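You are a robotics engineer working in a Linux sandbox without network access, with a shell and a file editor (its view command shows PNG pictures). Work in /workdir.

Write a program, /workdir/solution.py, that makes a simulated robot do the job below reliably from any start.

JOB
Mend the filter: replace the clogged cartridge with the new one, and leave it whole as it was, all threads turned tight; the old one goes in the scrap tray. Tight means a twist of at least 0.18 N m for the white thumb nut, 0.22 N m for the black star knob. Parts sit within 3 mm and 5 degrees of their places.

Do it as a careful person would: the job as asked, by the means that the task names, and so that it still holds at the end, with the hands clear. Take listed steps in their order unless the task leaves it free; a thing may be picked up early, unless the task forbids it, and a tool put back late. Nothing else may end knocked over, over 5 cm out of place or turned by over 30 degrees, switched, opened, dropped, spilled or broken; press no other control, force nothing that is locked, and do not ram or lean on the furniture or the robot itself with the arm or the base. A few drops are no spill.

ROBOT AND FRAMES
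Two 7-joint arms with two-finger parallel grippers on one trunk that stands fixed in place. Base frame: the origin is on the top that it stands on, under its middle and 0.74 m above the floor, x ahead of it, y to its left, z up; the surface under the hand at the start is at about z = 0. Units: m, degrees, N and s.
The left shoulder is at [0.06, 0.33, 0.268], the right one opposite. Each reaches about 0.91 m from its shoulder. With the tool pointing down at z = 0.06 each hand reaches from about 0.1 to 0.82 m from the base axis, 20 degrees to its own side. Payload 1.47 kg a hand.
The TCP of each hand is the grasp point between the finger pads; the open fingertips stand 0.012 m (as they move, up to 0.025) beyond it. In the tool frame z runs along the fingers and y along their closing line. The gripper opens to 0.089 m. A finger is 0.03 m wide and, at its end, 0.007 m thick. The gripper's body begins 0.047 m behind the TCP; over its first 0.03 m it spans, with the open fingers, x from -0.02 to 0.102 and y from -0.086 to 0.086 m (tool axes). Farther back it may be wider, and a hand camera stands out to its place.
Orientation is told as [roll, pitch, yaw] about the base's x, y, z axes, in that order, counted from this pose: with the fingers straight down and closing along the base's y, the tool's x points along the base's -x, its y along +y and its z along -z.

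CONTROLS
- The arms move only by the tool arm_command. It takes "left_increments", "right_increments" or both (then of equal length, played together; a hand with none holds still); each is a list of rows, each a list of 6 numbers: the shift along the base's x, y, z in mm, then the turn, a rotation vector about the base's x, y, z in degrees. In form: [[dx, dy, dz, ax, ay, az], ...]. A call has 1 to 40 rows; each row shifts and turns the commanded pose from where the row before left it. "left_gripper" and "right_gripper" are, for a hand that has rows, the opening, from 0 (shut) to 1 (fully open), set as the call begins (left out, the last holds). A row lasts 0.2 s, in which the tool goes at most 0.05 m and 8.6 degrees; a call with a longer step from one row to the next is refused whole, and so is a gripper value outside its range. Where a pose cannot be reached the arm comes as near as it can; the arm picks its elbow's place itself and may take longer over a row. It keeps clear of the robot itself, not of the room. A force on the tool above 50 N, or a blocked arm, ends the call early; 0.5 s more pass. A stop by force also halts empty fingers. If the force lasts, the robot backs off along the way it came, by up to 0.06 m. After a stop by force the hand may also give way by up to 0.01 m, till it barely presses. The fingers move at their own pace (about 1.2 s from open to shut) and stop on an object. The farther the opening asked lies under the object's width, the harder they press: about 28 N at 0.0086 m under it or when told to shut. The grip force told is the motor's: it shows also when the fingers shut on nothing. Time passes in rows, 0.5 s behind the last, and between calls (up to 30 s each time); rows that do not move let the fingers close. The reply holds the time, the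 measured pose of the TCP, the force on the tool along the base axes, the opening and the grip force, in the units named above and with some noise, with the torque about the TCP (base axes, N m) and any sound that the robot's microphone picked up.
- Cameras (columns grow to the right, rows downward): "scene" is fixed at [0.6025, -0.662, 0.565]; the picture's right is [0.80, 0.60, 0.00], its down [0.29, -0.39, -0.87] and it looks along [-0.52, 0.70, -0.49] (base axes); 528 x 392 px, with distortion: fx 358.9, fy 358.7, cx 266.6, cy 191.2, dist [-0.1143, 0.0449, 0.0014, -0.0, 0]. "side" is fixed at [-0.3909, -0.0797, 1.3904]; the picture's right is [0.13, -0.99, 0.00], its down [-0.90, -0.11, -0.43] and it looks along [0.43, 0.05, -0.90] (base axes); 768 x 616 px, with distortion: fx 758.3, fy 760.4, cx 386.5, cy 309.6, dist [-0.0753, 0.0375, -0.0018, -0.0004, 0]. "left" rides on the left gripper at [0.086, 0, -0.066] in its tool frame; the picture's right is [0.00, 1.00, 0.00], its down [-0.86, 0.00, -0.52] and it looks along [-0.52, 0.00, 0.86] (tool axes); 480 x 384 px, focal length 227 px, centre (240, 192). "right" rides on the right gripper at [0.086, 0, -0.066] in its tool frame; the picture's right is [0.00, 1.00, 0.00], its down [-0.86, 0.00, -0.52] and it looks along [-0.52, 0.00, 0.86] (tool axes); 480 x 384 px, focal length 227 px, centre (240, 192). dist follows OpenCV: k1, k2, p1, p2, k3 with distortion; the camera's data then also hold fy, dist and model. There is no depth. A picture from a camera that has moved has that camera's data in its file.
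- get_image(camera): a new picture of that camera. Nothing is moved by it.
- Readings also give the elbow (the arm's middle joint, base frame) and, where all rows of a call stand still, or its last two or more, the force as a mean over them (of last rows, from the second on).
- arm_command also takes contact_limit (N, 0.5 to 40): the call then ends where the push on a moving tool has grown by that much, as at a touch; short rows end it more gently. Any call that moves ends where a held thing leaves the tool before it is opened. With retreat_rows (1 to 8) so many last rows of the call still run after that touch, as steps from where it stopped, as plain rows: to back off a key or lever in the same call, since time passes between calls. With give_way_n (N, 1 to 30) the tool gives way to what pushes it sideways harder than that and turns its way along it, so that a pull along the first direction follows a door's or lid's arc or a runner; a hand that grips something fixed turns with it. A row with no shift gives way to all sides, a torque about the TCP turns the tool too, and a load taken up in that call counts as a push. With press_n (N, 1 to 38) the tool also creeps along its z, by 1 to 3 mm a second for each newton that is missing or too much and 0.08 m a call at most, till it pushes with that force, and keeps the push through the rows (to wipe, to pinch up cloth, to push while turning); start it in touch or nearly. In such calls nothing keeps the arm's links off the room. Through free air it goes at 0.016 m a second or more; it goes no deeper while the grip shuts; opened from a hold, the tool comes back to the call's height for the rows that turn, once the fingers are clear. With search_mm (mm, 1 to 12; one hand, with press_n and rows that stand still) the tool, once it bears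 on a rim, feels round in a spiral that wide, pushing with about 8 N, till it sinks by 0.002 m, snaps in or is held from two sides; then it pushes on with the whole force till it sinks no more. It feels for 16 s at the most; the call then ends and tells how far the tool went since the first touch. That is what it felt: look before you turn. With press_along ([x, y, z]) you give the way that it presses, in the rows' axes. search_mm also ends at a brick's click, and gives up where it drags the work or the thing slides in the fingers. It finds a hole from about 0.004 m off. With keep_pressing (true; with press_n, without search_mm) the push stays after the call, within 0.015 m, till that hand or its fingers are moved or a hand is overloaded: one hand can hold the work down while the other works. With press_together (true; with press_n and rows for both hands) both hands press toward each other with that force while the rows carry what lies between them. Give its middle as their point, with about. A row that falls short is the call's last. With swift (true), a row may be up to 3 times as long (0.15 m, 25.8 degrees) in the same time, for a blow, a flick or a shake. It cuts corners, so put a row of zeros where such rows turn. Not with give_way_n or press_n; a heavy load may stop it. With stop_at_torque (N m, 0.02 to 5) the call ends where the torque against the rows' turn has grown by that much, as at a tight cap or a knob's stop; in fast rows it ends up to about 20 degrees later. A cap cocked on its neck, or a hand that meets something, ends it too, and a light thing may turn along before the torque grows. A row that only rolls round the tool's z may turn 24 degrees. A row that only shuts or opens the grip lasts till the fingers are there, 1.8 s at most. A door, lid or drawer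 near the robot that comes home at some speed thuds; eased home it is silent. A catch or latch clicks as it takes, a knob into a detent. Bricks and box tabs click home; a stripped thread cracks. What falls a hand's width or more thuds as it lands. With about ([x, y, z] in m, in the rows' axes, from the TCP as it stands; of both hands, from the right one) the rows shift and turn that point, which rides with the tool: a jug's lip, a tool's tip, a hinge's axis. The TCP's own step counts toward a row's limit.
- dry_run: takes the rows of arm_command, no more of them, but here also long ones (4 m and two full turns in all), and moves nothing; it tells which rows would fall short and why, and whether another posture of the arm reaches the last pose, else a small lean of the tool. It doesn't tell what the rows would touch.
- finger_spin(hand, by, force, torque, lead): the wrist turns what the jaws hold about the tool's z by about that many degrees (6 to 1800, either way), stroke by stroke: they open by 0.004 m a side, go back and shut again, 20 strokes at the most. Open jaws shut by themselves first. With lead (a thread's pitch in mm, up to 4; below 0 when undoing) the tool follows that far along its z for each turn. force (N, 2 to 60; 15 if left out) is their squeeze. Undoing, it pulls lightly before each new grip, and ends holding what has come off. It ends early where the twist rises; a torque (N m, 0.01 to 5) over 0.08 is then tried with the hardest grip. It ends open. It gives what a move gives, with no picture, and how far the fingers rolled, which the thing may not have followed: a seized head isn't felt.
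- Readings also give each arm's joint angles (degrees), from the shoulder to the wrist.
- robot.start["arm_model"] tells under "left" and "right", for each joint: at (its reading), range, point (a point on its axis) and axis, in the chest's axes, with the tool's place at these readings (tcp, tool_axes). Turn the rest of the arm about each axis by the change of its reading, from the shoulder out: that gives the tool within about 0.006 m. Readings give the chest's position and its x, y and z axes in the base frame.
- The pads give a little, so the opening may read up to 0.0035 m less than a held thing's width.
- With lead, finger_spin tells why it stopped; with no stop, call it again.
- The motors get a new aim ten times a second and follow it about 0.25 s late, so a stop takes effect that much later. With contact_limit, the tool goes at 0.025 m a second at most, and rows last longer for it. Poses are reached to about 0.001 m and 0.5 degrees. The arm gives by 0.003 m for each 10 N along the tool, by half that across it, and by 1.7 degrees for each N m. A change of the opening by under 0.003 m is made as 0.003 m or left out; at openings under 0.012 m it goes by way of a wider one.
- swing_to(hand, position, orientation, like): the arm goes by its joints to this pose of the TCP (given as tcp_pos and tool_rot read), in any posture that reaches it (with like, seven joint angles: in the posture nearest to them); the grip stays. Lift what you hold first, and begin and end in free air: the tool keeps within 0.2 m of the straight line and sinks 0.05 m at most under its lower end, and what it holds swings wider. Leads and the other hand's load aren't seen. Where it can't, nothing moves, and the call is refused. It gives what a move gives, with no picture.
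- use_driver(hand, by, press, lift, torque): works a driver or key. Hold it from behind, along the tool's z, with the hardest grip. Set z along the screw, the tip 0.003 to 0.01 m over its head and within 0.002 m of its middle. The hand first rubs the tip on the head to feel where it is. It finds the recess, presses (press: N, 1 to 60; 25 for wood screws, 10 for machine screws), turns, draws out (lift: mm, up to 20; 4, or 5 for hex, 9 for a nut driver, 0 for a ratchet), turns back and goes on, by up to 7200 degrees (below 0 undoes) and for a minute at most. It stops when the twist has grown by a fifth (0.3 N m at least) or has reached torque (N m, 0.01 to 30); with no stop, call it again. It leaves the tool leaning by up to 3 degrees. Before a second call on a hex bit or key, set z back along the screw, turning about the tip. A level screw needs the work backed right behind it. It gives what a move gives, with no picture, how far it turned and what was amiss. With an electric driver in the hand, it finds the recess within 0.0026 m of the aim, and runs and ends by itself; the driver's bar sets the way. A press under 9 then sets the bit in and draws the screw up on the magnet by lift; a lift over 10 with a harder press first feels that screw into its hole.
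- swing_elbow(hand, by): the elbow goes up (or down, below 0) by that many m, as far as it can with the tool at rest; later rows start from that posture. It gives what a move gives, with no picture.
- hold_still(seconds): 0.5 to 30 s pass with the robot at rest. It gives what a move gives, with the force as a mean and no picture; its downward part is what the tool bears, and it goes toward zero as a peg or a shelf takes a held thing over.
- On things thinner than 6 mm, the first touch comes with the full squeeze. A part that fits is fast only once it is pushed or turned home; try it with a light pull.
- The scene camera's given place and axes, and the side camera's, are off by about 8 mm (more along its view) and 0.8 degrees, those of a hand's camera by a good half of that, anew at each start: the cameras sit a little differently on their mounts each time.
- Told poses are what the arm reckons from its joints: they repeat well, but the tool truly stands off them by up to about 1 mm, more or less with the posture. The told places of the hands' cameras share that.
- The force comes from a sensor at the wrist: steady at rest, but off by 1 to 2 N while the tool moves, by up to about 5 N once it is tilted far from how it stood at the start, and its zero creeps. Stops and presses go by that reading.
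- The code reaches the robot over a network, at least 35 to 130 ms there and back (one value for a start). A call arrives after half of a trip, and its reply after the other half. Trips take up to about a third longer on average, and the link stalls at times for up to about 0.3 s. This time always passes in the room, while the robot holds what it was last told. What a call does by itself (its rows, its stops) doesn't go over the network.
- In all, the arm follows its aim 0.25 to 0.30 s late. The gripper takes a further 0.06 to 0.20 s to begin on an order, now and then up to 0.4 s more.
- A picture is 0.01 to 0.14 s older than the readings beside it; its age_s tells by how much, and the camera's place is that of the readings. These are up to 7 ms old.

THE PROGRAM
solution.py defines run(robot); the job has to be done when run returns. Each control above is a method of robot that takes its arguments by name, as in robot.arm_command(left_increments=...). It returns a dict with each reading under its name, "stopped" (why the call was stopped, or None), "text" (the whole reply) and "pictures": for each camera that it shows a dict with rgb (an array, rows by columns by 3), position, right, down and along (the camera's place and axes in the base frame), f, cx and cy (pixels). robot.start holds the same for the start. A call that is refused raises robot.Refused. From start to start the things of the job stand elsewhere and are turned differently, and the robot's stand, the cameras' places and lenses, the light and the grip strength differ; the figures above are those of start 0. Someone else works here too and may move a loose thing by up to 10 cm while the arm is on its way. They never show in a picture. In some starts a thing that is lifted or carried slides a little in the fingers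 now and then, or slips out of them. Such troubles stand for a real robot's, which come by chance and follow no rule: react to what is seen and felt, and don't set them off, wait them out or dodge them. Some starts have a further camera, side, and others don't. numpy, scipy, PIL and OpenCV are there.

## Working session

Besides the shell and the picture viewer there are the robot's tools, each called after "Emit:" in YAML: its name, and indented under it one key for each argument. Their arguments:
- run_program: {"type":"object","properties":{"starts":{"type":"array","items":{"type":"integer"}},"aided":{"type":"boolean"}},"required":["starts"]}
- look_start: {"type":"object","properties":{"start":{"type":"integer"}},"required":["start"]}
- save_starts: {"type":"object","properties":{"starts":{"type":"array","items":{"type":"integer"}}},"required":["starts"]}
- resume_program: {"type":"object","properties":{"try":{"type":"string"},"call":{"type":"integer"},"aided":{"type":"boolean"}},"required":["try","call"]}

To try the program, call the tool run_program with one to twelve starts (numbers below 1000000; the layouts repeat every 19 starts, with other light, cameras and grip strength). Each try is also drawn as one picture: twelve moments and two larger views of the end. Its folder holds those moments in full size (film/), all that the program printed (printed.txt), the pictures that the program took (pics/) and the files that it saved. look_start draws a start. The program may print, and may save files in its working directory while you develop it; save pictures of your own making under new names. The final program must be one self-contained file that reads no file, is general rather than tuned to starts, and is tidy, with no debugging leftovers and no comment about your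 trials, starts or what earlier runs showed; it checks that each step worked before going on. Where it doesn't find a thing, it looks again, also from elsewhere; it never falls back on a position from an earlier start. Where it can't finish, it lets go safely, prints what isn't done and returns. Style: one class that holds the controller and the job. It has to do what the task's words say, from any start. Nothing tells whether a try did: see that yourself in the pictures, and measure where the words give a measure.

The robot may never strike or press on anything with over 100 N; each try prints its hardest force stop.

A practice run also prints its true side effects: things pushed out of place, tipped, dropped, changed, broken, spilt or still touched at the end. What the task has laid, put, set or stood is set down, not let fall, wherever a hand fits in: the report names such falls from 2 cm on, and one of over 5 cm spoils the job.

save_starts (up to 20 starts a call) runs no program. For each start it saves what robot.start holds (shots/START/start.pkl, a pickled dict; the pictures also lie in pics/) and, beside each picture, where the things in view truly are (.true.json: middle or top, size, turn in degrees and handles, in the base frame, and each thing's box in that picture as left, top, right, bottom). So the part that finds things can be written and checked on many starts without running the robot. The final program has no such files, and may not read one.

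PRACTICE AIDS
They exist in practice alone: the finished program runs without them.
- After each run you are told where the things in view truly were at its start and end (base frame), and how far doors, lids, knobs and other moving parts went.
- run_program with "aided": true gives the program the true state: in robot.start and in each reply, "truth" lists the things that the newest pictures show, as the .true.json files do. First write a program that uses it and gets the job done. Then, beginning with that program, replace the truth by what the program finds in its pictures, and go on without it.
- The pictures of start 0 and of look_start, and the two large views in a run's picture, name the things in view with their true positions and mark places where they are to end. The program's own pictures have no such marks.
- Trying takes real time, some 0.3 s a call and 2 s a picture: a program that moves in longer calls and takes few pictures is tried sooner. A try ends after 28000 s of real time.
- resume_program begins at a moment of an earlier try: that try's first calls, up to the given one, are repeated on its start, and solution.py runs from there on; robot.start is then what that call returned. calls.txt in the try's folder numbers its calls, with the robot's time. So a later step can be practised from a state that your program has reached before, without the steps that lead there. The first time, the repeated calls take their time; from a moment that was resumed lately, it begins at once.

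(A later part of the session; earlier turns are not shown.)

```bash
cd /workdir && wc -l dev/*.py && sed -n 1,400p dev/core.py
```

```text
    89 dev/aid.py
    71 dev/aid_old.py
    15 dev/b2.py
    37 dev/base.py
    18 dev/c1.py
    29 dev/c2.py
    10 dev/c3.py
    15 dev/c4.py
    37 dev/c5.py
    16 dev/c6.py
    24 dev/c7.py
     9 dev/c8.py
    13 dev/c9.py
  1067 dev/core.py
   480 dev/core_old.py
     9 dev/crop.py
    27 dev/data.py
    21 dev/e1.py
    14 dev/e2.py
    23 dev/kin.py
    12 dev/mont.py
    71 dev/plan_test.py
    26 dev/replay.py
     6 dev/survey_only.py
    11 dev/t1.py
    23 dev/t2.py
    37 dev/t3.py
    27 dev/t_bias.py
    20 dev/t_bias2.py
    18 dev/t_cal.py
    26 dev/t_exam.py
    19 dev/t_leaf.py
     9 dev/t_spots.py
   190 dev/vis.py
  2519 total
"""Mend the wine filter: knob, bell and nut off, swap the cartridge, everything back on, tight."""
from collections import namedtuple

import cv2
import numpy as np
from scipy.spatial import ConvexHull
from scipy.spatial.transform import Rotation

HANDS = ("left", "right")
DOWN = np.diag([-1.0, 1.0, -1.0])  # the tool's axes at roll = pitch = yaw = 0
UP = np.array([0.0, 0.0, 1.0])
STILL = [0.0] * 6
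CAMERA, CAMERA_AXIS = np.array([0.086, 0, -0.066]), np.array([-0.52, 0, 0.855])  # tool frame
FULL_OPENING = 0.0888
LEANS = np.arange(-77.0, 56, 11)  # of the tool, at which a part may be set down
PLAY = 0.026  # how much wider than a part the fingers open
ROD_TIP = 0.160
TRAVEL_HEIGHT = 0.2  # over all loose things, wherever they may have been put meanwhile
TRAY_FLOOR = 0.004
LEAFLET = (0.42, 0.15, 0.265)  # width, depth and height of its sloping board
ATTEMPTS = 9
GOOD_FIT = 0.3

# seat: height of the foot on the filter; grip, width: height and width of the grasp on an upright
# part; lean: of the tool, so that the palm clears the rod; catch: how far over its seat a part meets
# its thread; handle, span: height and width of the grasp on a fallen part; tilts: how it can rest.
Part = namedtuple("Part", "radius height seat grip width lean catch torque handle span tilts")
CARTRIDGE = Part(0.028, 0.060, 0.034, 0.044, 0.055, 33, 0.0, 0.0, 0.030, 0.055, (0, 90))
PARTS = {
    "knob": Part(0.019, 0.028, 0.147, 0.033, 0.037, 0, 0.006, 0.40, 0.021, 0.037, (0, 58, 90, 180)),
    "bell": Part(0.043, 0.113, 0.034, 0.120, 0.032, 0, 0.0, 0.0, 0.110, 0.032, (0, 90)),
    "nut": Part(0.020, 0.020, 0.094, 0.0325, 0.027, 0, 0.006, 0.32, 0.008, 0.039, (0, 110, 180)),
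    "old cartridge": CARTRIDGE,
    "new cartridge": CARTRIDGE,
}

WOOD, DULL, WHITE, BLACK, BLUE, PINK, YELLOW, GLASS, ANY = range(9)
# Cylinders (bottom, top, radius, colour) that make up each thing; flat ones are holes.
SHAPES = {
    "filter": [(0.0045, 0.0422, 0.05, BLUE), (0.0422, 0.0422, 0.045, BLUE)],
    "knob": [(0, 0.02, 0.011, BLACK), (0.0146, 0.0266, 0.0177, BLACK)],
    "bell": [(0, 0.008, 0.043, GLASS), (0.006, 0.085, 0.042, GLASS), (0.093, 0.113, 0.016, BLUE),
             (0.113, 0.113, 0.003, ANY)],
    "nut": [(0, 0.004, 0.02, WHITE), (0.002, 0.02, 0.014, WHITE), (0, 0, 0.005, ANY), (0.02, 0.02, 0.005, ANY)],
    **{name: [(0, 0.005, 0.028, caps), (0.003, 0.057, 0.027, pleats), (0.055, 0.06, 0.028, caps),
              (0, 0, 0.0142, ANY), (0.06, 0.06, 0.0142, ANY)]
       for name, caps, pleats in (("old cartridge", PINK, ANY), ("new cartridge", WHITE, DULL))},
}
# Level rings (radius, height, colour) by which a thing is first spotted: one list for each way it rests.
MARKS = {
    "filter": [[(0.047, 0.03, BLUE), (0.011, 0.135, BLUE), (0.011, 0.168, BLACK), (0.12, 0, WOOD)]],
    "tray": [[(0.025, 0.01, YELLOW), (0.055, 0.015, YELLOW), (0.1, 0.015, WOOD)]],
    "knob": [[(0.004, 0.016, BLACK), (0.011, 0.016, BLACK), (0.035, 0.016, WOOD)]],
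    "bell": [[(0.004, z, BLUE), (0.011, z, BLUE)] for z in (0.103, 0.043)],
    "nut": [[(0.009, 0.012, WHITE), (0.013, 0.01, WHITE), (0.034, 0.012, WOOD)]],
    "old cartridge": [[(0.01, 0.03, PINK), (0.021, 0.04, PINK)]],
    "new cartridge": [[(0.018, 0.03, DULL), (0.02, 0.05, WHITE), (0.05, 0.05, WOOD), (0.06, 0.01, WOOD)]],
}

# Balls (x, y, z, radius) that fill the hand behind its fingers, in the tool frame.
HAND_BALLS = [(0, 0, -0.075, 0.03), (0, 0.025, -0.1, 0.035), (0, -0.025, -0.1, 0.035),
              (0.084, 0, -0.068, 0.024), (0.06, 0, -0.11, 0.022), (0, 0, -0.14, 0.048),
              (0, 0, -0.18, 0.05), (0, 0, -0.225, 0.055), (0, 0, -0.27, 0.055)]
# Capsules (end, end, radius) of the robot's stand.
STAND = [((0, 0, 0), (0, 0, 0.02), 0.055), ((-0.09, 0, 0.072), (0.05, 0, 0.072), 0.032),
         ((-0.01, 0, 0.09), (-0.07, 0, 0.33), 0.03), ((-0.07, 0, 0.33), (-0.15, 0, 0.78), 0.08),
         ((0.06, 0.33, 0), (0.06, 0.33, 0.25), 0.055), ((0.06, -0.33, 0), (0.06, -0.33, 0.25), 0.055)]
# Upright cylinders (radius, height) around the things that the arm does not move.
BOUNDS = {"filter": [(0.085, 0.008), (0.075, 0.028), (0.05, 0.042), (0.006, ROD_TIP)], "tray": [(0.088, 0.03)]}
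# Points of the table to look at when something is missing.
SWEEP = [(0.25, 0.15, 0), (0.25, -0.15, 0), (0.45, 0.3, 0), (0.3, -0.45, 0), (0.05, 0.1, 0), (0.5, 0, 0)]


class FilterMender:
    def __init__(self, robot):
        self.robot = robot
        self.now = dict(robot.start)
        self.hand = "left"
        self.home = [self.tcp(hand)[:2] for hand in HANDS] + [np.array([0.06, y]) for y in (0.33, -0.33)]
        self.places = {}  # foot of each thing whose place is known
        self.spines = {name: UP for name in PARTS}  # axis of each part, from its foot to its top
        self.last_seen = {}
        self.leaflet = None  # x, y, yaw
        self.overview = []  # pictures of the whole table
        self.evidence = {hand: [] for hand in HANDS}  # equations for calibrate()
        self.mount_error = {hand: np.zeros(6) for hand in HANDS}
        self.held = None
        self.offset = self.spine = None  # foot and axis of the held part in the tool frame
        self.tight = set()
        self.setbacks = 0
        self.failures = []  # hand, TCP and tool axes of poses that were tried in vain
        self.dice = np.random.default_rng(0)

    # ---------------------------------------------------------------- readings and plain moves

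    def call(self, control, **arguments):
        try:
            reply = getattr(self.robot, control)(**arguments)
        except self.robot.Refused as refusal:
            raise RuntimeError(f"{control} was refused: {refusal}") from refusal
        self.now.update(reply)
        if self.held and self.read("opening") < PARTS[self.held].width - 0.012:
            name, self.held = self.held, None
            self.last_seen[name] = self.tcp() * [1, 1, 0]
            raise RuntimeError(f"the {name} slipped out of the fingers")
        return reply

    def read(self, what, hand=None):
        return np.array(self.now[f"{hand or self.hand}_{what}"], float)

    def tcp(self, hand=None):
        return self.read("tcp_pos", hand)

    def axes(self, hand=None):
        return Rotation.from_euler("xyz", self.read("tool_rot", hand), degrees=True).as_matrix() @ DOWN

    @staticmethod
    def facing(yaw, lean=0):
        """Tool axes for a yaw (or many), with the camera's side lowered by lean."""
        angles = np.stack(np.broadcast_arrays(0.0, -lean, yaw), -1)
        return Rotation.from_euler("xyz", angles, degrees=True).as_matrix() @ DOWN

    @staticmethod
    def fingertip(opening):
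        return 0.025 - 0.013 * (opening / FULL_OPENING) ** 3

    def rows(self, rows, **options):
        return self.call("arm_command", **{f"{self.hand}_increments": rows}, **options)["stopped"]

    def follow(self, positions, axes, **options):
        """Go through tool poses at a gentle, even pace; tells why the move was stopped, if it was."""
        positions, axes = np.vstack([self.tcp(), positions]), np.concatenate([[self.axes()], axes])
        turns = Rotation.from_matrix(axes[1:] @ axes[:-1].transpose(0, 2, 1)).as_rotvec(degrees=True)
        rows = []
        for step in np.hstack([np.diff(positions, axis=0) * 1000, turns]):
            count = int(max(np.linalg.norm(step[:3]) / 20, np.linalg.norm(step[3:]) / 7)) + 1
            rows += [(step / count).tolist()] * count
        for first in range(0, len(rows), 40):
            stopped = self.rows(rows[first:first + 40], **options)
            if stopped:
                return stopped
        return None

    def move(self, position, axes=None, **options):
        return self.follow([position], [self.axes() if axes is None else axes], **options)

    def settle(self, position, axes):
        for _ in range(3):
            if np.linalg.norm(self.tcp() - position) > 0.0004:
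                self.move(position, axes)

    def set_opening(self, opening):
        self.rows([STILL], **{f"{self.hand}_gripper": float(min(1.0, opening / FULL_OPENING))})

    # ---------------------------------------------------------------- kinematics and clearance

    def forward(self, hand, joints):
        """TCP, tool axes, joint points and joint axes for each row of joint angles."""
        model, chest = self.robot.start["arm_model"][hand], np.array(self.robot.start["chest position"])
        joints = np.atleast_2d(joints)
        turn, shift = np.tile(np.eye(3), (len(joints), 1, 1)), np.zeros((len(joints), 3))
        points, axes = [], []
        for i in range(7):
            point, axis = np.array(model["point"][i]) + chest, np.array(model["axis"][i])
            points.append(turn @ point + shift)
            axes.append(turn @ axis)
            step = Rotation.from_rotvec(np.outer(joints[:, i] - model["at"][i], axis), degrees=True).as_matrix()
            shift = shift + np.einsum("nij,nj->ni", turn, point - step @ point)
            turn = turn @ step
        return (turn @ (model["tcp"] + chest) + shift, turn @ np.array(model["tool_axes"]).T,
                np.stack(points, 1), np.stack(axes, 1))

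    def inverse(self, hand, positions, axes):
        """Elbow-up joint angles for tool poses, and the degrees left to the nearest joint limit."""
        positions, axes = np.atleast_2d(positions), np.reshape(axes, (-1, 3, 3))
        side = 1 if hand == "right" else -1
        wrist = positions - 0.25 * axes[:, :, 2] - [0.06, -0.33 * side, 0]
        bearing = np.degrees(np.arctan2(wrist[:, 1], wrist[:, 0]))
        yaw = np.degrees(np.arctan2(-axes[:, 0, 1], axes[:, 1, 1]))
        joints = np.tile([0.0, -10, 0, 120, 0, 70, 0], (len(wrist), 1))
        joints[:, 0], joints[:, 6] = side * bearing, side * (bearing - yaw) - 180
        for _ in range(25):
            tcp, reached, points, spins = self.forward(hand, joints)
            error = np.hstack([positions - tcp,
                               0.2 * Rotation.from_matrix(axes @ reached.transpose(0, 2, 1)).as_rotvec()])
            jacobian = np.concatenate([np.cross(spins, tcp[:, None] - points), 0.2 * spins], 2)
            jacobian[:, 2] = 0
            gram = jacobian.transpose(0, 2, 1) @ jacobian + 1e-5 * np.eye(6)
            step = (jacobian @ np.linalg.solve(gram, error[..., None]))[..., 0]
            joints += np.degrees(step) * np.minimum(1, 0.4 / (np.abs(step).max(1, keepdims=True) + 1e-9))
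        joints[:, 6] = (joints[:, 6] + 180) % 360 - 180
        low, high = np.array([[-150, -70, -90, 10, -100, 12, -175], [150, 100, 90, 181, 100, 170, 175]])
        room = np.minimum(joints - low, high - joints).min(1)
        return joints, np.where(np.linalg.norm(error, axis=1) < 3e-4, room, -90)

    def balls(self, hand, joints, opening, load=()):
        """Centres and radii of balls that fill the fingers, the load, the hand and the arm."""
        tcp, axes, points, _ = self.forward(hand, joints)
        fingers = [(0, side * (opening / 2 + out), z, radius) for side in (-1, 1)
                   for out, z, radius in ((0.002, 0.004, 0.014), (0.008, -0.026, 0.018), (0.018, -0.06, 0.024))]
        tool = np.array(fingers + list(load) + HAND_BALLS)
        shoulder, elbow, wrist = points[:, 1], points[:, 3], points[:, 5]
        arm = [wrist + (elbow - wrist) * t for t in (0, 0.25, 0.5, 0.75, 1)]
        arm += [shoulder + (elbow - shoulder) * t for t in (0.5, 0)]
        centres = np.concatenate([tcp[:, None] + tool[:, :3] @ axes.transpose(0, 2, 1), np.stack(arm, 1)], 1)
        return centres, np.r_[tool[:, 3], 0.08, 0.08, 0.08, 0.09, 0.10, 0.10, 0.10]

    def gap_to_things(self, points, skip=None):
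        """Distance of points from the stand and from all on the table, but for what stands at skip."""
        gap = np.full(points.shape[:-1], 1.0)
        for a, b, radius in STAND:
            line = np.subtract(b, a)
            along = np.clip((points - a) @ line / (line @ line), 0, 1)
            gap = np.minimum(gap, np.linalg.norm(points - a - along[..., None] * line, axis=-1) - radius)
        for name, foot in self.places.items():
            if skip is None or np.linalg.norm(foot[:2] - skip[:2]) > 0.015:
                spine = self.spines.get(name, UP)
                along = (points - foot) @ spine
                out = np.linalg.norm(points - foot - along[..., None] * spine, axis=-1)
                for radius, height in BOUNDS.get(name) or [PARTS[name][:2]]:
                    beyond = np.maximum(along - height, -along)
                    gap = np.minimum(gap, np.hypot((out - radius).clip(0), beyond.clip(0)))
        if self.leaflet is not None:
            width, depth, height = LEAFLET
            turn = Rotation.from_euler("z", self.leaflet[2], degrees=True).as_matrix()
            x, y, z = np.moveaxis((points - [*self.leaflet[:2], 0]) @ turn, -1, 0)
            face = (z * depth - (y + depth / 2) * height) / np.hypot(depth, height)
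            profile = np.max([face, z - height, np.abs(y - 0.022) - depth / 2 - 0.022], 0)
            gap = np.minimum(gap, np.hypot(profile.clip(0), (np.abs(x) - width / 2).clip(0)))
        return gap

    def clearance(self, hand, joints, opening, load=(), skip=None):
        """Least gap of the arm to things and to the robot itself, and how far it leaves the work area."""
        centres, radii = self.balls(hand, joints, opening, load)
        things = self.gap_to_things(centres[:, :-2], skip) - radii[:-2]
        table = (centres[..., 2] - radii)[:, 6 + len(load):]
        other = HANDS[1 - HANDS.index(hand)]
        others, other_radii = self.balls(other, self.read("joint angles", other), FULL_OPENING)
        apart = np.linalg.norm(centres[:, :, None] - others[0], axis=-1) - radii[:, None] - other_radii - 0.035
        own = np.linalg.norm(centres[:, :-7, None] - centres[:, None, -2:], axis=-1) - radii[:-7, None] - radii[-2:]
        sides = ConvexHull(self.home + [foot[:2] for foot in self.places.values()]).equations
        outside = ((centres[..., :2] @ sides[:, :2].T + sides[:, 2]).max(2) + radii).max(1)
        return np.minimum(things.min(1), table.min(1)), np.minimum(apart.min((1, 2)), own.min((1, 2))), outside

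    def load(self):
        if not self.held:
            return []
        part = PARTS[self.held]
        return [(*(self.offset + self.spine * part.height * share), part.radius * 1.15) for share in (0.2, 0.6)]

    # ---------------------------------------------------------------- planning

    def least_gap(self):
        """The balls are generous, so after setbacks they may overlap a thing a little."""
        return max(0.003 - 0.005 * self.setbacks, -0.017)

    def rate(self, hand, positions, axes, opening, rise=0.0, skip=None):
        """Cost of tool poses and of a lift from them: infinite where out of reach or blocked."""
        lifts = np.linspace(0, np.maximum(rise, TRAVEL_HEIGHT - positions[:, 2]), 3)
        joints, room = self.inverse(hand, (positions + lifts[..., None] * UP).reshape(-1, 3), np.tile(axes, (3, 1, 1)))
        gap, apart, outside = self.clearance(hand, joints, opening, skip=skip)
        cost = ((0.05 - gap).clip(0) / 0.01 + ((0.06 - apart).clip(0) / 0.02) ** 2 + (20 - room).clip(0) / 8
                + (outside - 0.16).clip(0) / 0.025 + np.abs(joints[:, [4, 6]]) @ [1 / 100, 1 / 150])
        cost += (0.003 - gap).clip(0) / 0.001
        cost = np.where((room > 2) & (gap > self.least_gap()) & (apart > 0.003), cost, np.inf).reshape(3, -1).max(0)
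        for failed_hand, position, failed_axes in self.failures:
            near = np.linalg.norm((positions - position)[:, :2], axis=1) < 0.06
            cost += (failed_hand == hand) * near * (2 + 6 * (axes[:, :, 0] @ failed_axes[:, 0]).clip(0) ** 4)
        return cost

    def best_yaw(self, hand, name, foot, offset=None, lean=None, rise=0.08):
        """Cost and tool axes of the best way to hold a part with its foot at a place."""
        part = PARTS[name]
        axes = self.facing(np.arange(-180.0, 180, 10), part.lean if lean is None else lean)
        positions = foot - axes @ (self.usual_offset(part) if offset is None else offset)
        cost = self.rate(hand, positions, axes, part.span + PLAY, rise, foot)
        return cost.min(), axes[cost.argmin()]

    @staticmethod
    def usual_offset(part):
        lean = np.radians(part.lean)
        return np.array([part.grip * np.sin(lean), 0, part.grip * np.cos(lean) + 0.008 * (part.lean > 0)])

    def righting(self, name, spines):
        """Cost of setting a part down at each of LEANS, if its axis lies along spines in the tool frame."""
        tilt = np.degrees(np.arccos((spines @ self.facing(0.0, LEANS)[:, 2].T).clip(-1, 1)))
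        steady = 0.6 * np.degrees(np.arctan2(SHAPES[name][0][2], PARTS[name].height / 2))
        cost = tilt / 8 + (tilt - steady).clip(0) / 3 + (np.abs(LEANS) - 45).clip(0) / 6
        return np.where((LEANS < 35) | (PARTS[name].handle > 0.1), cost, np.inf)

    def best_grasp(self, hand, name):
        """Cost, TCP and tool axes to grasp a part as it rests; a fallen one so that it can be stood up."""
        part, foot, spine = PARTS[name], self.places[name], self.spines[name]
        if self.is_upright(name):
            cost, axes = self.best_yaw(hand, name, foot, rise=self.rise(name))
            return cost, foot - axes @ self.usual_offset(part), axes
        turns = np.arange(0, 360, 20) if spine[2] < -0.9 else [0, 180]
        turn, lean = (values.ravel() for values in np.meshgrid(turns, np.arange(-70.0, 46, 5)))
        axes = self.facing(np.degrees(np.arctan2(spine[1], spine[0])) + turn, lean)
        tip = self.fingertip(part.span)
        positions = foot + spine * part.handle - axes[:, :, 2] * (tip - 0.009)
        lowest = positions[:, 2] + tip * axes[:, 2, 2] - 0.015 * np.abs(axes[:, 2, 0])
        raised = (0.003 - lowest).clip(0)
        positions[:, 2] += raised
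        cost = self.rate(hand, positions, axes, part.span + PLAY, 0.08, foot)
        cost += self.righting(name, spine @ axes).min(1) + raised / 0.002
        if part.handle > 0.1:
            cost[axes[:, :, 2] @ spine > 0.1] = np.inf  # the bell's body is in the way
        best = cost.argmin()
        return cost[best], positions[best], axes[best]

    def plan(self, position, axes):
        """Joint postures that lead to a pose: directly, or over a height, or by way of the middle."""
        hand, begin = self.hand, self.read("joint angles")
        here, opening = self.tcp(), float(self.read("opening"))
        heights = [TRAVEL_HEIGHT, 0.26, 0.32, 0.4, 0.5, 0.0]
        if np.linalg.norm((position - here)[:2]) < 0.03 and np.trace(axes @ self.axes().T) > 2.8:
            heights.insert(0, 0.0)
        best, best_gap = None, self.least_gap() - 0.008
        for detour in (False, True):
            for height in heights:
                stops = [([*p[:2], height], a) for p, a in ((here, self.axes()), (position, axes))
                         if p[2] < height - 0.01]
                if detour:
                    stops.insert(int(here[2] < height - 0.01), ([0.3, 0.0, max(height, 0.3)], self.facing(180.0)))
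                stops.append((position, axes))
                joints, room = self.inverse(hand, [p for p, _ in stops], [a for _, a in stops])
                if room.min() < 0:
                    continue
                route = [begin]
                for goal in joints:
                    hops = int(np.max(np.abs(goal - route[-1]) / [50, 40, 60, 50, 60, 60, 120])) + 1
                    route += list(np.linspace(route[-1], goal, hops + 1)[1:])
                path = np.concatenate([np.linspace(a, b, 14) for a, b in zip(route, route[1:])])
                gap = np.minimum(*self.clearance(hand, path, opening, self.load())[:2])
                if self.forward(hand, path)[0][:, 2].min() < min(here[2], position[2]) - 0.015:
                    continue
                if gap.min() >= min(0.03, gap[0], gap[-1]) - 0.003:
                    return route
                if gap.min() > best_gap:
                    best, best_gap = route, gap.min()
        if best is None:
            raise RuntimeError("there is no free way for the arm")
        return best

    def travel(self, position, axes):
        """Swing the empty hand to a pose; with a part in the fingers, go the same way slowly."""
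        self.failures.append((self.hand, position, axes))
        route = self.plan(np.asarray(position), axes)
        if self.held:
            route = np.concatenate([np.linspace(a, b, int(np.abs(b - a).max() / 6) + 2)[1:]
                                    for a, b in zip(route, route[1:])])
        else:
            route = route[1:]
        positions, turns = self.forward(self.hand, route)[:2]
        positions[-1], turns[-1] = position, axes
        if self.held:
            stopped = self.follow(positions, turns) or self.move(position, axes)
        else:
            for joints, tcp, turn in zip(route, positions, turns):
                angles = Rotation.from_matrix(turn @ DOWN).as_euler("xyz", degrees=True)
                stopped = self.call("swing_to", hand=self.hand, position=tcp.tolist(),
                                    orientation=angles.tolist(), like=joints.tolist())["stopped"]
                if stopped:
                    break
        if stopped or np.linalg.norm(self.tcp() - position) > 0.01:
            raise RuntimeError(f"the arm did not get there: {stopped}")
        self.failures.pop()

    def rest(self):
        """Stand the arm up in front of its shoulder, out of the other's way."""
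        side = 1.0 if self.hand == "left" else -1.0
        self.travel([0.29, 0.31 * side, 0.62], self.facing(90 * side))

    def use(self, hand):
        if hand != self.hand:
            self.rest()
            self.hand = hand
            self.calibrate()

    @staticmethod
    def resting_height(name, spine):
        """Height of a part's foot when it rests on the table with its axis along spine."""
        return -min(z * spine[2] - radius * np.hypot(*spine[:2]) for *ends, radius, _ in SHAPES[name] for z in ends)

    def free_spot(self):
        """Foot and tool axes to set the held part down, as upright as can be, on bare table near the filter."""
        name, middle = self.held, self.places["filter"]
        part = PARTS[name]
        grid = np.mgrid[-0.3:0.301:0.025, -0.3:0.301:0.025, 0:1].reshape(3, -1).T + middle
        away = np.linalg.norm(grid - middle, axis=1)
        gap = np.min([self.gap_to_things(grid + z * UP) for z in (0.0, part.height)], 0) - part.radius
        cost = away / 0.05 + (0.09 - gap).clip(0) / 0.012
        for other in ("new cartridge", "tray"):
            if other in self.places:
                cost += (0.2 - np.linalg.norm(grid - self.places[other], axis=1)).clip(0) / 0.02
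        rings = grid[:, None] + np.vstack([self.ring(part.radius / 2), self.ring(part.radius + 0.03, 12)])
        bare = np.max([self.share([view], rings, WOOD) for view in self.overview], 0) > 0.7
        cost[(gap < 0.035) | (away > 0.3) | ~bare] = np.inf
        leaning = self.righting(name, self.spine)
```

```bash
cd /workdir && sed -n 400,760p dev/core.py
```

```text
        leaning = self.righting(name, self.spine)
        best = (np.inf, None, None)
        for k in np.argsort(leaning)[:1 if self.is_held_as_usual() else 4]:
            height = self.resting_height(name, self.facing(0.0, LEANS[k]) @ self.spine)
            for i in np.argsort(cost)[:100]:
                if cost[i] + leaning[k] + 2 < best[0]:
                    foot = grid[i] + height * UP
                    effort, axes = self.best_yaw(self.hand, name, foot, self.offset, LEANS[k], 0.14)
                    best = min(best, (cost[i] + leaning[k] + effort, foot, axes), key=lambda choice: choice[0])
        if best[1] is None:
            raise RuntimeError(f"there is no free place for the {name}")
        return best[1:]

    # ---------------------------------------------------------------- pictures

    @staticmethod
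    def ramp(values, zero, one):
        return np.clip((values - zero) / (one - zero), 0, 1)

    def look(self, camera=None):
        camera = camera or self.hand
        return self.develop(self.call("get_image", camera=camera)["pictures"][camera], camera)

    def look_from_afar(self):
        return [self.look(camera) for camera in self.robot.start["pictures"] if camera not in HANDS]

    def develop(self, picture, camera):
        """Add maps of colours, judged against the table's wood, and of what the fingers leave in sight."""
        mix = np.array([[1, 0, -1], [-0.5, 1, -0.5], [0.3, 0.5, 0.2]], np.float32)
        rgb = cv2.GaussianBlur(picture["rgb"].astype(np.float32), (0, 0), 0.7) + 4
        tones = np.log(rgb) @ mix.T
        lit = tones[::3, ::3].reshape(-1, 3)
        wood = np.array([0.47, 0.08, 0])
        for spread in (0.13, 0.1, 0.07, 0.07):
            weight = np.exp(-(((lit - wood) * [1, 3, 0] / spread) ** 2).sum(1)) * (abs(lit[:, 2] - 4.5) < 0.9) + 1e-9
            wood = weight @ lit / weight.sum()
        warm, green, bright = np.moveaxis(tones - wood.astype(np.float32), -1, 0)
        ramp = self.ramp
        grey = ramp(warm, -0.06, -0.18) * ramp(warm, -0.75, -0.55) * ramp(abs(green + 0.04), 0.18, 0.1)
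        colours = {
            WOOD: ramp(abs(warm), 0.19, 0.11) * ramp(abs(green), 0.07, 0.04) * ramp(bright, -1.6, -1.1),
            DULL: ramp(warm, -0.03, -0.12) * ramp(warm, -0.75, -0.55) * ramp(abs(green + 0.04), 0.18, 0.1),
            WHITE: grey * ramp(bright, -1.4, -0.7),
            BLACK: np.maximum(grey * ramp(bright, 0.2, -0.4), ramp(bright, -1.2, -1.7) * ramp(warm, -0.9, -0.65)),
            BLUE: ramp(warm, -0.45, -0.7),
            PINK: ramp(green, -0.12, -0.24),
            YELLOW: ramp(warm, 0.2, 0.5) * ramp(green, 0.03, 0.15),
            GLASS: ramp(warm, -0.03, -0.12),
            ANY: np.ones_like(warm),
        }
        light = cv2.GaussianBlur(rgb[..., 1], (0, 0), 12)[..., None] + 10
        view = dict(picture, camera=camera, colours=np.dstack([colours[i] for i in range(ANY + 1)]),
                    shades=rgb @ mix.T * np.float32([1.5, 2, 1]) / light, seen=np.zeros(warm.shape, np.uint8),
                    told=(np.array(picture["position"]), np.array([picture[k] for k in ("right", "down", "along")])))
        view["seen"][1:-1, 1:-1] = 1
        if camera in HANDS:
            opening = self.read("opening", camera)
            tip = self.fingertip(opening) + 0.002
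            profile = ((-0.003, tip), (0.011, tip), (0.034, -0.035), (0.04, -0.06), (-0.003, -0.05))
            bodies = [np.array([(x, side * (opening / 2 + out), z) for x in (-0.02, 0.02) for out, z in profile])
                      for side in (-1, 1)]
            if self.held:
                part = PARTS[self.held]
                rim = self.offset + self.ring(part.radius + 0.004) @ self.axes(camera)
                bodies.append(np.vstack([rim, rim + self.spine * part.height]))
            for body in bodies:
                pixels = self.project(view, self.tcp(camera) + body @ self.axes(camera).T)
                cv2.fillConvexPoly(view["seen"], cv2.convexHull(pixels.astype(np.int32)), 0)
            view["seen"][-24:] = 0
        return view

    def eye(self, view):
        """Place and axes of a picture's camera, corrected for how it sits on its mount."""
        position, frame = view["told"]
        error = self.mount_error.get(view["camera"], np.zeros(6))
        return position + error[:3] @ frame, Rotation.from_rotvec(error[3:]).as_matrix().T @ frame

    def project(self, view, points):
        position, frame = self.eye(view)
        local = (points - position) @ frame.T
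        flat = local[..., :2] / local[..., 2:].clip(1e-3)
        if "dist" in view:
            square = (flat ** 2).sum(-1, keepdims=True).clip(0, 4)
            flat = flat * (1 + square * (view["dist"][0] + square * view["dist"][1]))
        return (flat * view["f"] + [view["cx"] - 0.5, view["cy"] - 0.5]).clip(-3000, 3000).astype(np.float32)

    @staticmethod
    def sample(view, pixels, colour):
        """How well pixels show a colour, and whether they are in sight."""
        height, width = view["seen"].shape
        columns, rows = np.moveaxis(np.rint(pixels).clip(0, [width - 1, height - 1]).astype(int), -1, 0)
        return view["colours"][rows, columns, colour], view["seen"][rows, columns]

    @staticmethod
    def contrast(view, inner, outer):
        inside, outside = (cv2.remap(view["shades"], pixels, None, cv2.INTER_LINEAR) for pixels in (inner, outer))
        step = np.linalg.norm(inside - outside, axis=-1)
        return step / (step + 0.3)

    def share(self, views, points, colour):
        """How well the pictures show a colour at each group of points; little where few see it."""
        hit, total = np.zeros(len(points)), 0.3 * points.shape[-2]
        for view in views:
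            fits, seen = self.sample(view, self.project(view, points), colour)
            hit, total = hit + (fits * seen).sum(-1), total + seen.sum(-1)
        return hit / total

    @staticmethod
    def ring(radius, count=8):
        angles = np.arange(count) * 2 * np.pi / count
        return radius * np.c_[np.cos(angles), np.sin(angles), 0 * angles]

    def spots(self, views, name, around, reach):
        """The likeliest points for a thing, with how well its marks show there, the best first."""
        step = max(0.004, reach / 70)
        grid = np.mgrid[-reach:reach:step, -reach:reach:step, 0:1].reshape(3, -1).T + [*around[:2], 0]
        points, scores = [], []
        for marks in MARKS[name]:
            shares = [self.share(views, grid[:, None] + self.ring(radius) + z * UP, colour) + 0.05
                      for radius, z, colour in marks]
            points.append(grid + marks[0][1] * UP)
            taken = self.gap_to_things(points[-1], self.places.get(name)) < 0.003
            scores.append(np.prod(shares, 0) ** (1 / len(marks)) * np.where(taken, 0.6, 1))
        points, scores, found = np.vstack(points), np.concatenate(scores), []
        for _ in range(3):
            best = scores.argmax()
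            near = np.linalg.norm(points - points[best], axis=1) < 0.05
            weight = (scores * near - 0.85 * scores[best]).clip(0)
            found.append((weight @ points / weight.sum(), scores[best]))
            scores = np.where(near, 1e-3, scores)
        return found

    def outline(self, shape, eye):
        """Points, outward normals, lengths and colours of the edges that a shape shows to an eye at (x, 0, z)."""
        edges = []
        for bottom, top, radius, colour in shape:
            rim = self.ring(radius, int(radius * 900) + 14)
            pieces = [(rim + z * UP, np.cross(UP, rim) * 2 * np.pi / len(rim)) for z in {bottom, top}]
            if eye[0] > radius and top > bottom:
                count = int((top - bottom) * 250) + 1
                heights = np.outer(bottom + (np.arange(count) + 0.5) / count * (top - bottom), UP)
                for angle in np.arccos(radius / eye[0]) * np.array([-1, 1]):
                    pieces.append((heights + [radius * np.cos(angle), radius * np.sin(angle), 0],
                                   np.tile(UP * (top - bottom) / count, (count, 1))))
            points, steps = map(np.concatenate, zip(*pieces))
            rays = (eye - points) / np.linalg.norm(eye - points, axis=1, keepdims=True)
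            normals = np.cross(steps, rays)
            lengths = np.linalg.norm(normals, axis=1) + 1e-9
            normals *= (np.sign(((points - UP * (bottom + top) / 2) * normals).sum(1)) / lengths)[:, None]
            depths = np.geomspace(0.001, 0.1, 14)
            if colour == BLACK:  # black on black shows no edge
                depths = np.r_[depths, -depths]
            x, y, z = np.moveaxis(points[:, None] + rays[:, None] * depths[:, None], -1, 0)
            hidden = np.any([(z > low) & (z < high) & (np.hypot(x, y) < r - 1e-4) for low, high, r, kind in shape
                             if kind != GLASS or colour == GLASS], (0, 2))
            lengths *= 0.25 if colour == GLASS else 1
            edges.append([values[~hidden] for values in (points, normals, lengths, np.full(len(points), colour))])
        return [np.concatenate(values) for values in zip(*edges)]

    def agreement(self, views, name, feet, spines, blur):
        """For poses close to the first: the length of outline that the pictures bear out, and its share."""
        hit, total = np.zeros(len(feet)), 0
        for view in views:
            sight = self.eye(view)[0] - feet
            high = (sight * spines).sum(1, keepdims=True)
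            away = np.linalg.norm(sight - high * spines, axis=1, keepdims=True)
            out = (sight - high * spines) / away
            frames = np.stack([out, np.cross(spines, out), spines], 1)
            points, normals, lengths, colours = self.outline(SHAPES[name], np.array([away[0, 0], 0, high[0, 0]]))
            pixel = np.linalg.norm(sight[0] - spines[0] * SHAPES[name][-1][1]) / view["f"]
            width = max(blur, pixel)
            within, inner, outer = (self.project(view, feet[:, None] + (points + normals * step) @ frames)
                                    for step in (-width - 3 * pixel, -width, width))
            fits, seen = self.sample(view, within, colours)
            weights = seen[0] * self.sample(view, outer[0], ANY)[1] * lengths / pixel
            hit += (self.contrast(view, inner, outer) * (0.25 + 0.75 * fits)) @ weights
            total += weights.sum()
        return hit - 0.15 * total, hit / (total + 20)

    def fit(self, views, name, foot, spine=UP, spread=(0.004, 0.004, 0), rounds=10):
        """Fit a thing's outline to the pictures by drawing ever closer guesses: score, quality, foot, spine.

        The thing is shifted by about spread, and turned about the vertical.
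        """
        reach = SHAPES[name][-1][1] - 0.01
        mean, scatter = np.r_[foot + spine * reach, 0], np.diag(np.r_[spread, max(spread) * 30] ** 2)
        for turn in range(rounds):
            guesses = self.dice.multivariate_normal(mean, scatter, 120)
            guesses[0] = mean
            spines = Rotation.from_euler("z", guesses[:, 3:]).apply(spine)
            feet = guesses[:, :3] - spines * reach
            blur = np.clip(0.6 * max(spread) * 0.75 ** turn, 0.0015 * (name == "knob"), 0.004)  # a star is not round
            score, quality = self.agreement(views, name, feet, spines, blur)
            best = np.argsort(-score)[:12]
            steps = guesses[best] - mean
            scatter = 0.25 * scatter + 0.75 * steps.T @ steps / len(best)
            mean = guesses[best].mean(0)
        spine = Rotation.from_euler("z", mean[3]).apply(spine)
        return score[best].mean(), quality[best].mean(), mean[:3] - spine * reach, spine

    def leaflet_scores(self, poses, margin):
        """How well the overview shows the rim of the leaflet's board at poses (x, y, yaw)."""
        width, depth, height = LEAFLET
        across, slope = np.array([width, 0, 0]), np.array([0, depth, height])
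        turns = Rotation.from_euler("z", poses[:, 2:], degrees=True).as_matrix().transpose(0, 2, 1)
        steps, ones = np.linspace(-0.8, 0.8, 6), np.ones(6)
        u, v = np.r_[steps, steps, ones, -ones], np.r_[-ones, ones, steps, steps]

        def rim(grow):
            points = np.outer(u, across) * (0.5 + grow / width) + np.outer(v, slope) * (0.5 + grow / np.hypot(*slope[1:]))
            return (poses * [1, 1, 0] + height / 2 * UP)[:, None] + points @ turns

        inside, outside, hit, total = rim(-margin), rim(margin), 1, 4
        normals = np.cross(across, slope) @ turns
        for view in self.overview:
            inner, outer = self.project(view, inside), self.project(view, outside)
            (white, seen), (wood, seen_too) = self.sample(view, inner, WHITE), self.sample(view, outer, WOOD)
            edge = white * np.maximum(wood, self.contrast(view, inner, outer) * (v > -1))
            seen = seen * seen_too * (((view["position"] - inside[:, 0]) * normals).sum(1, keepdims=True) > 0.01)
            hit = hit + (seen * edge).reshape(-1, 4, 6).sum(-1)
            total = total + seen.reshape(-1, 4, 6).sum(-1)
        return (hit / total).prod(1) ** 0.25 * (1 - self.share(self.overview, rim(-0.04), WOOD)) ** 3

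    def find_leaflet(self):
        poses = np.mgrid[-0.35:0.72:0.04, -0.56:0.57:0.04, -180:180:10].reshape(3, -1).T
        for margin in (0.035, 0.022, 0.014, 0.008):
            scores = self.leaflet_scores(poses, max(margin, 0.016))
            best = poses[np.argsort(-scores)[:60]]
            steps = np.mgrid[-1:2, -1:2, -1:2].reshape(3, -1).T * [0.45, 0.45, 100] * margin
            poses = (best[:, None] + steps).reshape(-1, 3)
        return best[0], scores.max()

    # ---------------------------------------------------------------- finding things

    def best_view(self, hand, point, distance, lean, earlier=()):
        """Cost, TCP and tool axes for a clear look at a point, from another side than earlier pictures."""
        axes = self.facing(np.arange(-180.0, 180, 15), lean)
        positions = point - axes @ (CAMERA + distance * CAMERA_AXIS)
        cost = self.rate(hand, positions, axes, FULL_OPENING)
        sight = point - np.linspace(0.04, distance, 12)[:, None, None] * (axes @ CAMERA_AXIS)
        cost += (0.03 - self.gap_to_things(sight, np.asarray(point)).min(0)).clip(0) / 0.004
        for view in earlier:
            cost += 8 * (axes[:, :, 1] @ view["told"][1][0]).clip(0) ** 2
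        best = cost.argmin()
        return cost[best], positions[best], axes[best]

    def look_at(self, point, distance, leans):
        """Pictures of a point from as many sides as there are leans, as far as the hand gets there."""
        views = []
        if self.read("opening") < FULL_OPENING - 0.003:
            self.set_opening(FULL_OPENING)
        for lean in leans:
            for farther, steeper in ((1.0, 0), (1.25, 10), (1.6, 25)):
                cost, position, axes = self.best_view(self.hand, point, distance * farther,
                                                      max(lean - steeper, min(lean, 0)), views)
                if cost < 20:
                    self.travel(position, axes)
                    views.append(self.look())
                    break
        return views

    def use_nearer_hand(self, point, distance):
        self.use(min(HANDS, key=lambda hand: self.best_view(hand, point, distance, 0)[0] + 5 * (hand != self.hand)))

    def calibrate(self, equation=None):
        """Least squares for the error of the camera's mount and the rod's place as this arm reckons it."""
        equations = self.evidence[self.hand]
        if equation is not None:
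            equations.append(equation)
        if equations:
            weights = 1 / np.r_[[0.004] * 3, [np.radians(0.45)] * 3, 0.05, 0.05]
            prior = np.c_[np.diag(weights), weights * np.r_[np.zeros(6), self.places["filter"][:2]]]
            system = np.vstack([prior, *equations])
            solution = np.linalg.lstsq(system[:, :-1], system[:, -1], rcond=None)[0]
            self.mount_error[self.hand] = solution[:6]
            shift = np.r_[solution[6:], 0] - self.places["filter"]
            for name in [*self.on_filter(), "filter"]:
                self.places[name] = self.places[name] + shift

    def sight(self, view, name, spread):
        """Learn from a picture of the filter's base or of a part at a known place; tells whether it shows."""
        _, quality, foot, _ = self.fit([view], name, self.places[name], spread=[spread] * 3, rounds=14)
        if quality < (0.22 if name == "filter" else GOOD_FIT):
            return False
        reach = (SHAPES[name][-1][1] - 0.01) * UP
        (position, frame), (told_position, told_frame) = self.eye(view), view["told"]
        seen = frame @ (foot + reach - position)
        along = np.outer(seen, seen) / (seen @ seen)
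        weights = ((np.eye(3) - along) / 0.0006 + along / 0.006) * min(1, quality / 0.5) ** 2
        on_rod = self.is_on_rod(name)
        known = told_frame @ (self.places[name] * (UP if on_rod else 1) + reach - told_position) - seen
        self.calibrate(weights @ np.c_[np.eye(3), np.cross(np.eye(3), seen).T, -told_frame[:, :2] * on_rod, known])
        return True

    def get_bearings(self):
        """Look at the filter from three sides, to learn where this hand's camera sits and the rod stands."""
        top = [name for name in self.on_filter()[-1:] if name != "nut"]
        views = self.look_at(self.on_rod(0.12), 0.24, (0, -10, 5))
        for spread in (0.008, 0.003):
            self.evidence[self.hand], seen = [], 0
            for view in views:
                seen += any([self.sight(view, name, spread) for name in top + ["filter"]])
        if seen < 2:
            self.evidence[self.hand], self.mount_error[self.hand] = [], np.zeros(6)
        return seen >= 2

    def survey(self):
        """Find the leaflet, the filter, the tray and the new cartridge."""
        self.overview = self.look_from_afar() + [self.look(hand) for hand in HANDS]
        for count, point in enumerate(SWEEP):
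            self.use("left" if point[1] > 0 else "right")
            self.overview += self.look_at(np.array(point), 0.55, (-25, -20))
            if count == 0:
                continue
            self.leaflet, sure = self.find_leaflet()
            self.places, found = {}, {}
            for name in ("tray", "filter", "new cartridge"):
                spot, found[name] = self.spots(self.overview, name, (0.22, 0), 0.5)[0]
                self.places[name] = spot * [1, 1, 0]
            self.places.update({name: self.on_rod(part.seat) for name, part in PARTS.items() if name not in found})
            if found["tray"] > 0.6 and found["filter"] > 0.3 and (sure > 0.5 or count >= 3):
                self.use(self.better_hand("old cartridge", "tray", 0))
                if self.get_bearings():
                    return
        raise RuntimeError("the filter and the tray are not both to be seen")

    def locate(self, name, views, reach):
        """Correct a part's place by close pictures, or forget it if the last does not show it within reach."""
        foot, spine = self.places[name], self.spines[name]
        spread = (0.0005, 0.0005, reach / 3) if self.is_on_rod(name) else (reach / 3, reach / 3, 0)
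        _, quality, found, spine = self.fit(views[-1:], name, foot, spine, spread)
        if quality < GOOD_FIT or np.linalg.norm(found - foot) > reach:
            self.forget(name)
            raise RuntimeError(f"the {name} is not where it should be")
        if len(views) > 1:
            _, _, found, spine = self.fit(views, name, found, spine, spread)
        self.places[name], self.spines[name] = found, spine

    def forget(self, name):
        self.last_seen[name] = self.places.pop(name) * [1, 1, 0]

    def examine(self, name, spot):
        """Look closely at a spot on the table and try every way in which a part could rest there."""
        part = PARTS[name]
        self.use_nearer_hand(spot, 0.22)
        views = self.look_at(spot, 0.22, (0, 25, 25))
        spot = self.spots(views, name, spot, 0.04)[0][0]
        fits = []
        for tilt in np.radians(part.tilts):
            for bearing in np.radians(np.arange(0, 360, 30 if 0 < tilt < np.pi else 360)):
                spine = np.array([np.sin(tilt) * np.cos(bearing), np.sin(tilt) * np.sin(bearing), np.cos(tilt)])
                foot = np.r_[(spot - spine * min(part.handle, part.height - 0.01))[:2], self.resting_height(name, spine)]
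                fits.append(self.fit(views, name, foot, spine, (0.006, 0.006, 0.002), 5))
        fits.sort(key=lambda fit: -fit[0])
        return max((self.fit(views, name, foot, spine, (0.003, 0.003, 0.002), 12) for _, _, foot, spine in fits[:5]),
                   key=lambda fit: fit[0])

    def examine_rod(self, name):
        """Look closely at the filter and try a part at every height of the rod."""
        views = self.look_at(self.on_rod(0.12), 0.22, (0, 10))
        return max((self.fit(views, name, self.on_rod(height), spread=(0.001, 0.001, 0.003))
```

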